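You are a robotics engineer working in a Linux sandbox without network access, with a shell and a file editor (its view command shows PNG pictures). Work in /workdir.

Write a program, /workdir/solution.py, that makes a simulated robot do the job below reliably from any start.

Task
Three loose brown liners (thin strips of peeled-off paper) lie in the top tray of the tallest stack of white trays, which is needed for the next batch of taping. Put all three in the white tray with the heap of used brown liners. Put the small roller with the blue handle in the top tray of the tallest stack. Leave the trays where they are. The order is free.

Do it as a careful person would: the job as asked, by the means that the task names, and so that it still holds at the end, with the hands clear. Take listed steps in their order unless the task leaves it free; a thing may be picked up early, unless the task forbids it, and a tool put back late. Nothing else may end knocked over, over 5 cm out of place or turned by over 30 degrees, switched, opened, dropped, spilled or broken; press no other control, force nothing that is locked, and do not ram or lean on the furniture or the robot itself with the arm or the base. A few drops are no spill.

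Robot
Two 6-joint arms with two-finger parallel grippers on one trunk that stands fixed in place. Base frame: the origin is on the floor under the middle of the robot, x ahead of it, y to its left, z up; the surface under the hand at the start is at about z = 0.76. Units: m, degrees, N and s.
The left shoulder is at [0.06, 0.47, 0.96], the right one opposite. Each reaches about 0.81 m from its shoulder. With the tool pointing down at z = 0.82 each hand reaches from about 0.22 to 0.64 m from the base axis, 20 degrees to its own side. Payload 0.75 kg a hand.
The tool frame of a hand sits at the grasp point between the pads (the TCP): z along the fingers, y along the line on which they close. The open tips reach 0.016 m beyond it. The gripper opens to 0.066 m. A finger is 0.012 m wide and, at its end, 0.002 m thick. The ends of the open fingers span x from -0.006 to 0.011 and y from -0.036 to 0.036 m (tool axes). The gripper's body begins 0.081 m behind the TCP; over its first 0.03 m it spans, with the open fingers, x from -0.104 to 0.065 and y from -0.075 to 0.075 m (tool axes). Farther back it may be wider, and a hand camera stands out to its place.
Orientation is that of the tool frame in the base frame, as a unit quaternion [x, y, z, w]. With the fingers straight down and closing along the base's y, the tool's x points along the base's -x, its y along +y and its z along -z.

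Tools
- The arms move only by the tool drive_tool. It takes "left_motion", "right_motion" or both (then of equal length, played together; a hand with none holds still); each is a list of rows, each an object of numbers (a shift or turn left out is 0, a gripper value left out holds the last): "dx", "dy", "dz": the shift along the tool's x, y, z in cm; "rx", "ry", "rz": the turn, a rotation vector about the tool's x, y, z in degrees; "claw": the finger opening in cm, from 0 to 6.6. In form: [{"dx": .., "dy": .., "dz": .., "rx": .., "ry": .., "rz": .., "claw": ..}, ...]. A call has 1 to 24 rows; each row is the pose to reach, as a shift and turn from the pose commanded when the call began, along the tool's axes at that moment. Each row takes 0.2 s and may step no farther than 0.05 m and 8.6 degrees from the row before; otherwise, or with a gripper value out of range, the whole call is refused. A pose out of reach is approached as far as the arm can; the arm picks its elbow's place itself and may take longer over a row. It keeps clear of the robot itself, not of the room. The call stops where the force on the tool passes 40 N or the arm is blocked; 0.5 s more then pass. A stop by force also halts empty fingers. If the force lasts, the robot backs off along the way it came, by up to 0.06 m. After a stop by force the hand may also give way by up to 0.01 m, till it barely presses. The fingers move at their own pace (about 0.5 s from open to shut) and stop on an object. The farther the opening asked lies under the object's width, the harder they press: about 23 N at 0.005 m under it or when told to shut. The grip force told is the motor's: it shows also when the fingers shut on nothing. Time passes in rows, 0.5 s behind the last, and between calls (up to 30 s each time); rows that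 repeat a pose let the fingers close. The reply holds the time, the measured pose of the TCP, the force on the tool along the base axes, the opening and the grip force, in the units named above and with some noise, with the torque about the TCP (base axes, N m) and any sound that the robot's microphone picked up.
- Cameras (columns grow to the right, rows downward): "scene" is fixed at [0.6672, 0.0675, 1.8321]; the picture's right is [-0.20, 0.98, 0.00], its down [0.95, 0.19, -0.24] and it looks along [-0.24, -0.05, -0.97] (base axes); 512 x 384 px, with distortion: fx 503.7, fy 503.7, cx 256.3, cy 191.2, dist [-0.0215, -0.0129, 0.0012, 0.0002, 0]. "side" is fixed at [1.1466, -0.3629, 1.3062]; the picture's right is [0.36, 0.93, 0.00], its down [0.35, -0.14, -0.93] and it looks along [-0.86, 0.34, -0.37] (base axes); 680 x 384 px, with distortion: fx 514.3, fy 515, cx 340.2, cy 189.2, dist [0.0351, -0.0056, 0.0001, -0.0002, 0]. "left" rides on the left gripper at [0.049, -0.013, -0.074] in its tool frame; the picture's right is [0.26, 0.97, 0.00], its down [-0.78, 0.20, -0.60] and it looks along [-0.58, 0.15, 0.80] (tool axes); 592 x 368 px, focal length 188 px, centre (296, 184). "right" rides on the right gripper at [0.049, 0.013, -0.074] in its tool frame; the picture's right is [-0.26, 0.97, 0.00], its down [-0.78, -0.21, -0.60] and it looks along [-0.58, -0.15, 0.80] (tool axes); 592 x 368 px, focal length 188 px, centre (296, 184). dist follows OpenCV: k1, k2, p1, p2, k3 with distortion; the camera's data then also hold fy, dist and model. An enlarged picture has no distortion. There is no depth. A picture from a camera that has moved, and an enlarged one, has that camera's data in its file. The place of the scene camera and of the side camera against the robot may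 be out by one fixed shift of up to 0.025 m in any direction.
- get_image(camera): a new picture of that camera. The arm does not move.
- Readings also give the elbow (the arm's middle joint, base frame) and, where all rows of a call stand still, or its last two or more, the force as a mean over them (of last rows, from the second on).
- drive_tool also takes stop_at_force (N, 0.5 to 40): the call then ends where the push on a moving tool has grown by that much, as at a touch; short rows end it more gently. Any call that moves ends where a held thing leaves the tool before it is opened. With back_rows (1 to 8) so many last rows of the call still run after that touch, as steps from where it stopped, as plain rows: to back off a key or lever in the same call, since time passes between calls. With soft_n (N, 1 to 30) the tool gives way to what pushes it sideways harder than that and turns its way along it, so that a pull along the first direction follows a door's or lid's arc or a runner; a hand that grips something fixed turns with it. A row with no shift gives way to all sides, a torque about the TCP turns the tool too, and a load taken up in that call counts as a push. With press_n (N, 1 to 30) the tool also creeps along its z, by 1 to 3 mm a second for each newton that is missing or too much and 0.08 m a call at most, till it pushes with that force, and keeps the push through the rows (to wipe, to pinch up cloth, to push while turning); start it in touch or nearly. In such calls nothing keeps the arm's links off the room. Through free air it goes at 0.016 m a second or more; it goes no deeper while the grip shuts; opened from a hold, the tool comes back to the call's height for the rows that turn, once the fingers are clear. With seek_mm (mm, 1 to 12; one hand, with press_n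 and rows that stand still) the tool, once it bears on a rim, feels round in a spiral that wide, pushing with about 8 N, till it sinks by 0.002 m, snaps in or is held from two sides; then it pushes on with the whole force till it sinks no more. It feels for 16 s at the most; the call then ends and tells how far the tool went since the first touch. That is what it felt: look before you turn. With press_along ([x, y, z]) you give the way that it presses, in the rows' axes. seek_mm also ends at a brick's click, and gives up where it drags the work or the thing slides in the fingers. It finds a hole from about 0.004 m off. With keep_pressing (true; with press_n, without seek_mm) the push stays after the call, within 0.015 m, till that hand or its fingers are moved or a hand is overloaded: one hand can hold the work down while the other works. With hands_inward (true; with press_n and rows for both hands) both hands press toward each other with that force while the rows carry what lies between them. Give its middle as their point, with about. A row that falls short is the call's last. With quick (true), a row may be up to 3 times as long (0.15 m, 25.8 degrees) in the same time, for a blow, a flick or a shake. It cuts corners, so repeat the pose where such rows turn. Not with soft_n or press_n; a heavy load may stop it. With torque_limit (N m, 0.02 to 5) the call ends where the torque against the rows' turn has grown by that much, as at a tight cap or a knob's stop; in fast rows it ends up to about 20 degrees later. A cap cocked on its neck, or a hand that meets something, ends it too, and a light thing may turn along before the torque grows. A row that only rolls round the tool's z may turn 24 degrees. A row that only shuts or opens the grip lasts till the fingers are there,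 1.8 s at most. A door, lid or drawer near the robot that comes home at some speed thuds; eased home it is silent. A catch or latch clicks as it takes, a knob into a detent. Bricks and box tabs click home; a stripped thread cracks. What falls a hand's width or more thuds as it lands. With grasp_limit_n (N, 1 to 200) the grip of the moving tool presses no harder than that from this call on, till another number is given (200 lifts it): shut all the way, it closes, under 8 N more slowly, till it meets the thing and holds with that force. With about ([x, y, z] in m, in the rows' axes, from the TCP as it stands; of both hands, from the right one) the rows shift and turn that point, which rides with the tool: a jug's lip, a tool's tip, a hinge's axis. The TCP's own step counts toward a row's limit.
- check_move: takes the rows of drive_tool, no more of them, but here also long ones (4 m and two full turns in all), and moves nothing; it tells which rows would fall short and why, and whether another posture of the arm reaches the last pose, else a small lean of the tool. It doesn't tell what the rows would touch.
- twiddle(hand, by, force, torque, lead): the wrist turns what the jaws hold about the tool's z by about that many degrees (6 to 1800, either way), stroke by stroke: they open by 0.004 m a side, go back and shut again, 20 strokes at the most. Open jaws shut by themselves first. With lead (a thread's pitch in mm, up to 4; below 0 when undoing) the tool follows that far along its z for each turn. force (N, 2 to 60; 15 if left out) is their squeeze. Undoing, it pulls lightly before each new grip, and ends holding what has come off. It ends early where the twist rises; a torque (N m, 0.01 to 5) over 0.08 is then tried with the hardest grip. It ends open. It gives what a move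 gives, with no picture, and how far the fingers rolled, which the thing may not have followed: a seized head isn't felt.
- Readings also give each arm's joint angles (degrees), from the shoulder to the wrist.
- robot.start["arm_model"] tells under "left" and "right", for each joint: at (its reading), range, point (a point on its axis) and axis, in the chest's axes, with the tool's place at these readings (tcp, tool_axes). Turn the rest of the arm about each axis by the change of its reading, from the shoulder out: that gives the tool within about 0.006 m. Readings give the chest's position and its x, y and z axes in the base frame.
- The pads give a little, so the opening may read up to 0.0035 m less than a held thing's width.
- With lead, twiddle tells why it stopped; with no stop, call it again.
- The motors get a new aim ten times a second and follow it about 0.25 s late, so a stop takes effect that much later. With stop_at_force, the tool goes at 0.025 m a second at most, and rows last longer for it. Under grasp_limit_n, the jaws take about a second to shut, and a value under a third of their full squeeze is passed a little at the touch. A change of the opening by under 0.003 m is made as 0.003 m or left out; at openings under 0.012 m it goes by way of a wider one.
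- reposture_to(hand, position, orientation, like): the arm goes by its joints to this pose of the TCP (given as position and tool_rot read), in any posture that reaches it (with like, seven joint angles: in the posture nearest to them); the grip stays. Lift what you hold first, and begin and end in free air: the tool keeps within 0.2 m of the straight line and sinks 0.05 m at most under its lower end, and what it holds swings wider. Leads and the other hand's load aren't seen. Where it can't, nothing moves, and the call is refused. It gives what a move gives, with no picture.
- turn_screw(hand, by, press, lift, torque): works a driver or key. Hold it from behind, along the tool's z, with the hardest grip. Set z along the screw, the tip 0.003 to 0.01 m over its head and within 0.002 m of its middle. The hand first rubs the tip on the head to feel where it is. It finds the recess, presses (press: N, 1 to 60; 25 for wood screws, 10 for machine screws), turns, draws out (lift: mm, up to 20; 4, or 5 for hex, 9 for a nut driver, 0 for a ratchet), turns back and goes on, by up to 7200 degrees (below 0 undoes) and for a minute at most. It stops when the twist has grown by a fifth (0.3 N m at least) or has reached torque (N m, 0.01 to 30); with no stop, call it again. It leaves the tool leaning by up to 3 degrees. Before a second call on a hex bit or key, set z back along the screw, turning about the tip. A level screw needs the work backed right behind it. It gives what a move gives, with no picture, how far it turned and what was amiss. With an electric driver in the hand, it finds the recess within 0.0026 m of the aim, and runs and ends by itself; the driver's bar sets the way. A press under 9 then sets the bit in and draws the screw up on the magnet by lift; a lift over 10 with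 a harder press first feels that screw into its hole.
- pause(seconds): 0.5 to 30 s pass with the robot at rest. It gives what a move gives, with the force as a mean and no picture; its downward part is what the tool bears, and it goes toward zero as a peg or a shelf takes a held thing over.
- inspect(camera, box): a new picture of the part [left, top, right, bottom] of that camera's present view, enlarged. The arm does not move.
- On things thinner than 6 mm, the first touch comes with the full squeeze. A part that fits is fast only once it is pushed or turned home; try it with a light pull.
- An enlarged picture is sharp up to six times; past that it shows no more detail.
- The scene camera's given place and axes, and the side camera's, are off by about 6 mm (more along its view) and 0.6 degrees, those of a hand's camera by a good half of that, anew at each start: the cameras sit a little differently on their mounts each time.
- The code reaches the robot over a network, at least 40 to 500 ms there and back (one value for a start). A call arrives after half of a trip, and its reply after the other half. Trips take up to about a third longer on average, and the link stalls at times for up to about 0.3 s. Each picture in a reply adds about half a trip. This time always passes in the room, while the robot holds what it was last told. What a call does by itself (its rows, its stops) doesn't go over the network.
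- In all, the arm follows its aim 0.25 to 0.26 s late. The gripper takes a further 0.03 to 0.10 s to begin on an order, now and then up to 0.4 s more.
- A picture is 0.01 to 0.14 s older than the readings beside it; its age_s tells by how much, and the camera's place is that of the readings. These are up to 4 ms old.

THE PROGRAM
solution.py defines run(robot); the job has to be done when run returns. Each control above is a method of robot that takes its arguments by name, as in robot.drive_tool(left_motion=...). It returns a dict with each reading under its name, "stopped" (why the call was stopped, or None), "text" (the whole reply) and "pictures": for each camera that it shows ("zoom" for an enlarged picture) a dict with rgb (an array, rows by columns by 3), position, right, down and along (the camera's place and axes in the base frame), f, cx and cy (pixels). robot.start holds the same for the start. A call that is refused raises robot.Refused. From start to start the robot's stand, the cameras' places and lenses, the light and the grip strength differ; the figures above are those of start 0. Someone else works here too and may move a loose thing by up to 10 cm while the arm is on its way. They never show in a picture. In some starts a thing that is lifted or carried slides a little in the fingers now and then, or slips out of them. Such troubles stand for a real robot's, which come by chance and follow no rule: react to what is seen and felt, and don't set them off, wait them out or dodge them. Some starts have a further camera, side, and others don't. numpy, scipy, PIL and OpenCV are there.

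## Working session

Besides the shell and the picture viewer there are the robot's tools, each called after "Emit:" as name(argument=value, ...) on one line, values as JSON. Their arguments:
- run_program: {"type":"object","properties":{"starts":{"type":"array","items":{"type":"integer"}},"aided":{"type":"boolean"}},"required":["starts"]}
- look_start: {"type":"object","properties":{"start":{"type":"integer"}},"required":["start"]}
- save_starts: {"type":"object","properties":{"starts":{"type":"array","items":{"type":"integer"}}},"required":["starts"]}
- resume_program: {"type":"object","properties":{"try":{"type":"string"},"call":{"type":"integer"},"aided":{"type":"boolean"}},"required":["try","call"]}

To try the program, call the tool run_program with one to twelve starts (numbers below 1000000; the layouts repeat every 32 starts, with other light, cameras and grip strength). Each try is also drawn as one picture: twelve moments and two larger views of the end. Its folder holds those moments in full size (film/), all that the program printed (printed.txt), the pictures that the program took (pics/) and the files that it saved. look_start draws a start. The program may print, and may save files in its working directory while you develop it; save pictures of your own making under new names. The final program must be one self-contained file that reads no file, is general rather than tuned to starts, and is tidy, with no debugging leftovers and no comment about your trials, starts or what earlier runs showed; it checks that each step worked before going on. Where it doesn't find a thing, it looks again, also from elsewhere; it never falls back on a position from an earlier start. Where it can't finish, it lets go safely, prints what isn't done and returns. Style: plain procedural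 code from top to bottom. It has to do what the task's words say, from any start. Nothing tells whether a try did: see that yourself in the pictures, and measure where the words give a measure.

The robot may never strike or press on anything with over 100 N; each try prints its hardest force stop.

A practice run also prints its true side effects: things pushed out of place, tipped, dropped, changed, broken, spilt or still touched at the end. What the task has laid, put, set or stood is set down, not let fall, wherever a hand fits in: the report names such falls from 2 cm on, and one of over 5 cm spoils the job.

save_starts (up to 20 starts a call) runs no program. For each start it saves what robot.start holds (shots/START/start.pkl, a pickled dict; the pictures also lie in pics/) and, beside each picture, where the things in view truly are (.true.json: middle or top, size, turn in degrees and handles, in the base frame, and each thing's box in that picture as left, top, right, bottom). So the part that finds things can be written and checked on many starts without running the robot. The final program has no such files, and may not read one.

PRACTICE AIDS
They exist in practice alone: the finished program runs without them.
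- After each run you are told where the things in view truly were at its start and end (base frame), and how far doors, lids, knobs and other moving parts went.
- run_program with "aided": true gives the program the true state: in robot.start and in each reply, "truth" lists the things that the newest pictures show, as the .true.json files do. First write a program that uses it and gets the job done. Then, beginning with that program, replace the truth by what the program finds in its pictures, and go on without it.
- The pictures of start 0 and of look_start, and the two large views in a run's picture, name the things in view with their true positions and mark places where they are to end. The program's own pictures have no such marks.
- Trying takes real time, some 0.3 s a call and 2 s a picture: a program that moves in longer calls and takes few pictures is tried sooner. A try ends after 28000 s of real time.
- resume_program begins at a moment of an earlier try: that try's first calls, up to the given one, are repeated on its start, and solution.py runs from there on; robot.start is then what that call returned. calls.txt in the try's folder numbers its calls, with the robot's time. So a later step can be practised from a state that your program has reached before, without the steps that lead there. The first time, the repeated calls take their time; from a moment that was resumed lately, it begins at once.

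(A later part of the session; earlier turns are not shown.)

View /workdir/view/a.png

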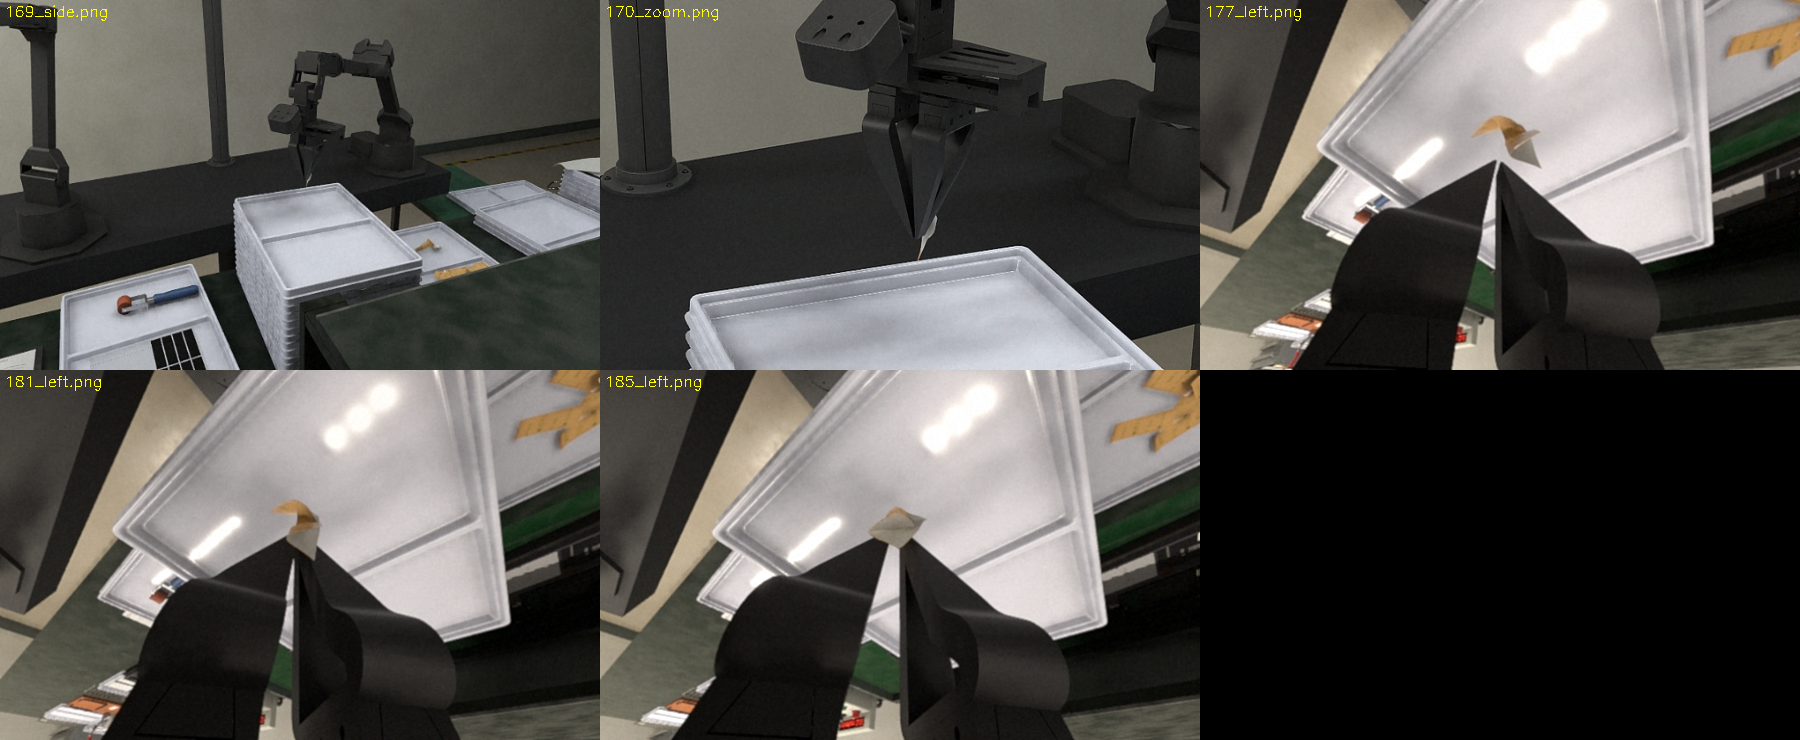

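```bash
cd /workdir && python - <<'E'
import glob, cv2, numpy as np, os
for s in ('599397','532471'):
    fs=sorted(glob.glob(f'runs/034_start{s}/pics/*_left.png')+glob.glob(f'runs/034_start{s}/pics/*_right.png')+glob.glob(f'runs/034_start{s}/pics/*_scene.png'))
    fs=[f for f in fs if not os.path.basename(f).startswith('000')]
    keep=[f for i,f in enumerate(fs) if 'scene' in f or any('scene' in g for g in fs[i+1:i+3])]
    ims=[]
    for f in keep:
        im=cv2.imread(f); im=cv2.resize(im,(300,200),interpolation=cv2.INTER_AREA); cv2.putText(im,os.path.basename(f),(4,16),0,0.5,(0,0,255),1); ims.append(im)
    while len(ims)%6: ims.append(np.zeros_like(ims[0]))
    cv2.imwrite(f'view/h{s}.png',np.vstack([np.hstack(ims[i:i+6]) for i in range(0,len(ims),6)]))
E
```

```text
(no output)
```

View /workdir/view/h599397.png

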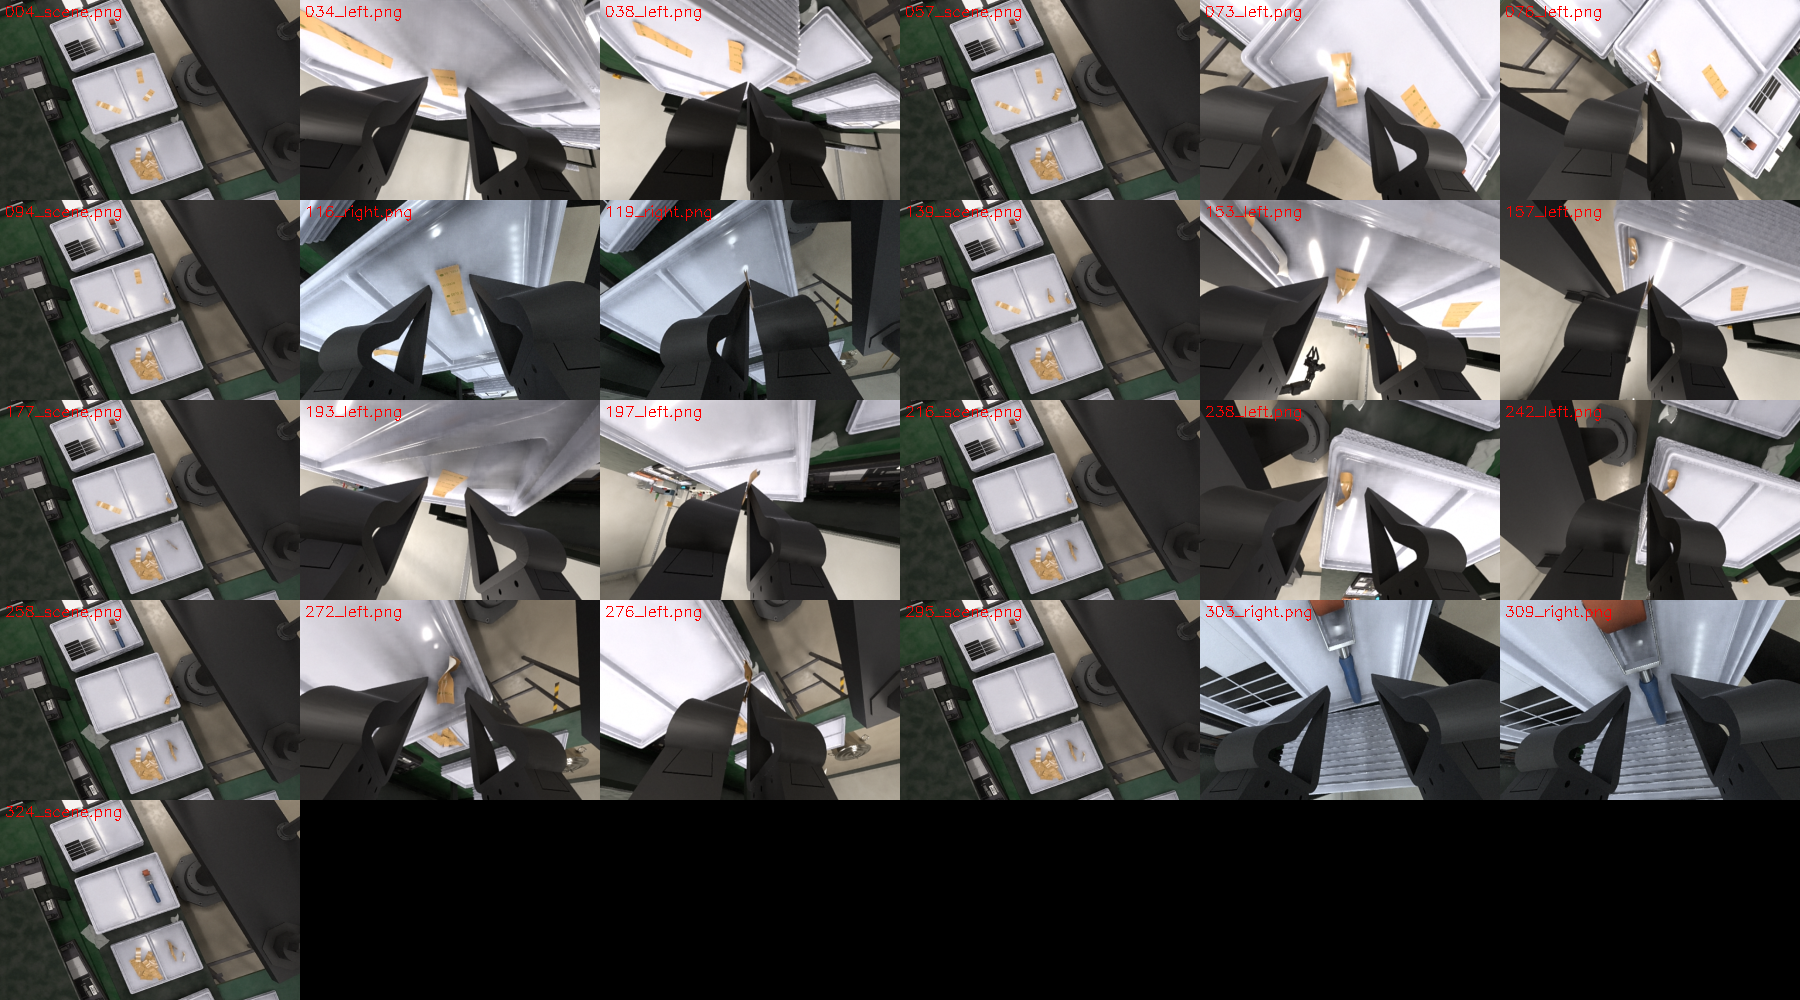

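View /workdir/view/h532471.png

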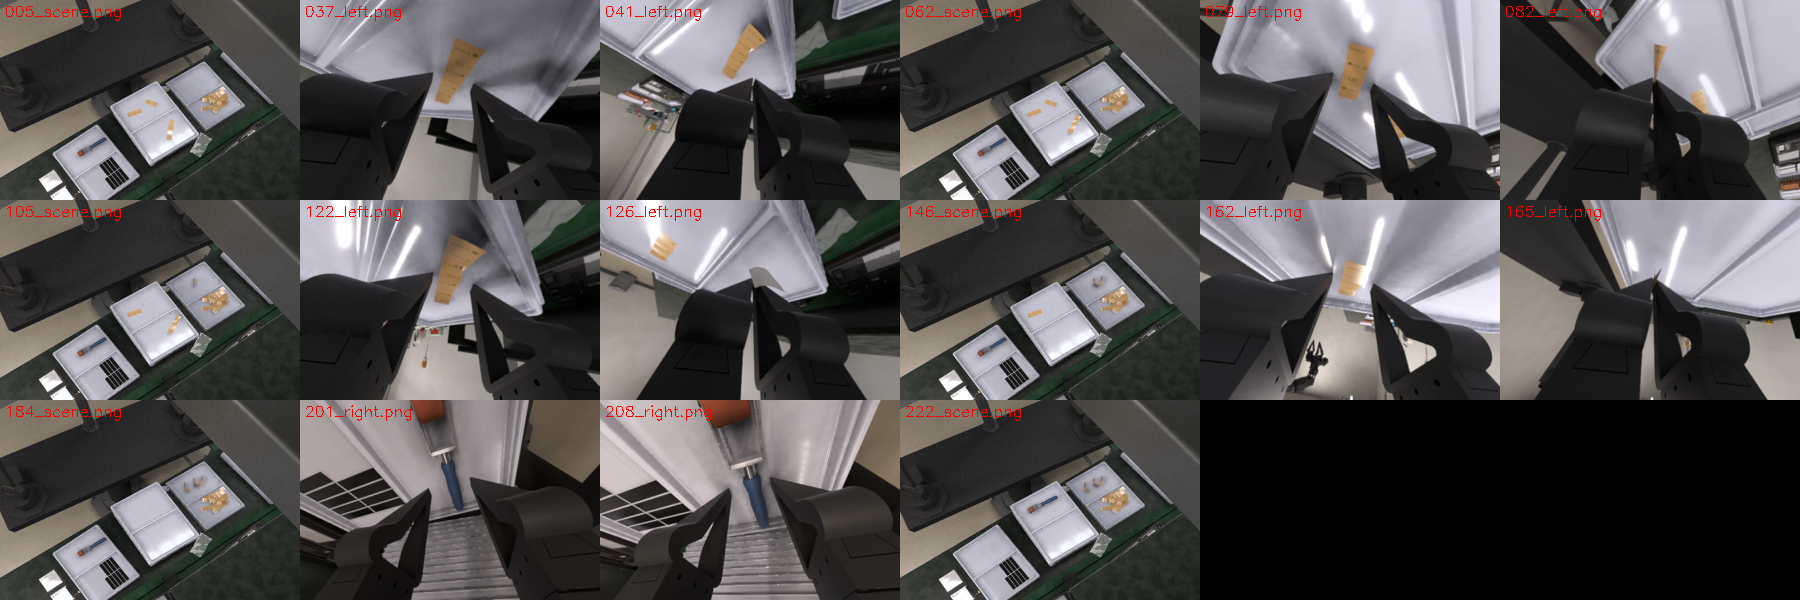

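```bash
cd /workdir && for d in runs/034_*; do cmp solution.py $d/solution.py || echo DIFF $d; done; echo checked; python -m py_compile solution.py && echo compiles; grep -nE "open\(|pickle|truth|imwrite|start [0-9]" solution.py
```

```text
checked
compiles
```

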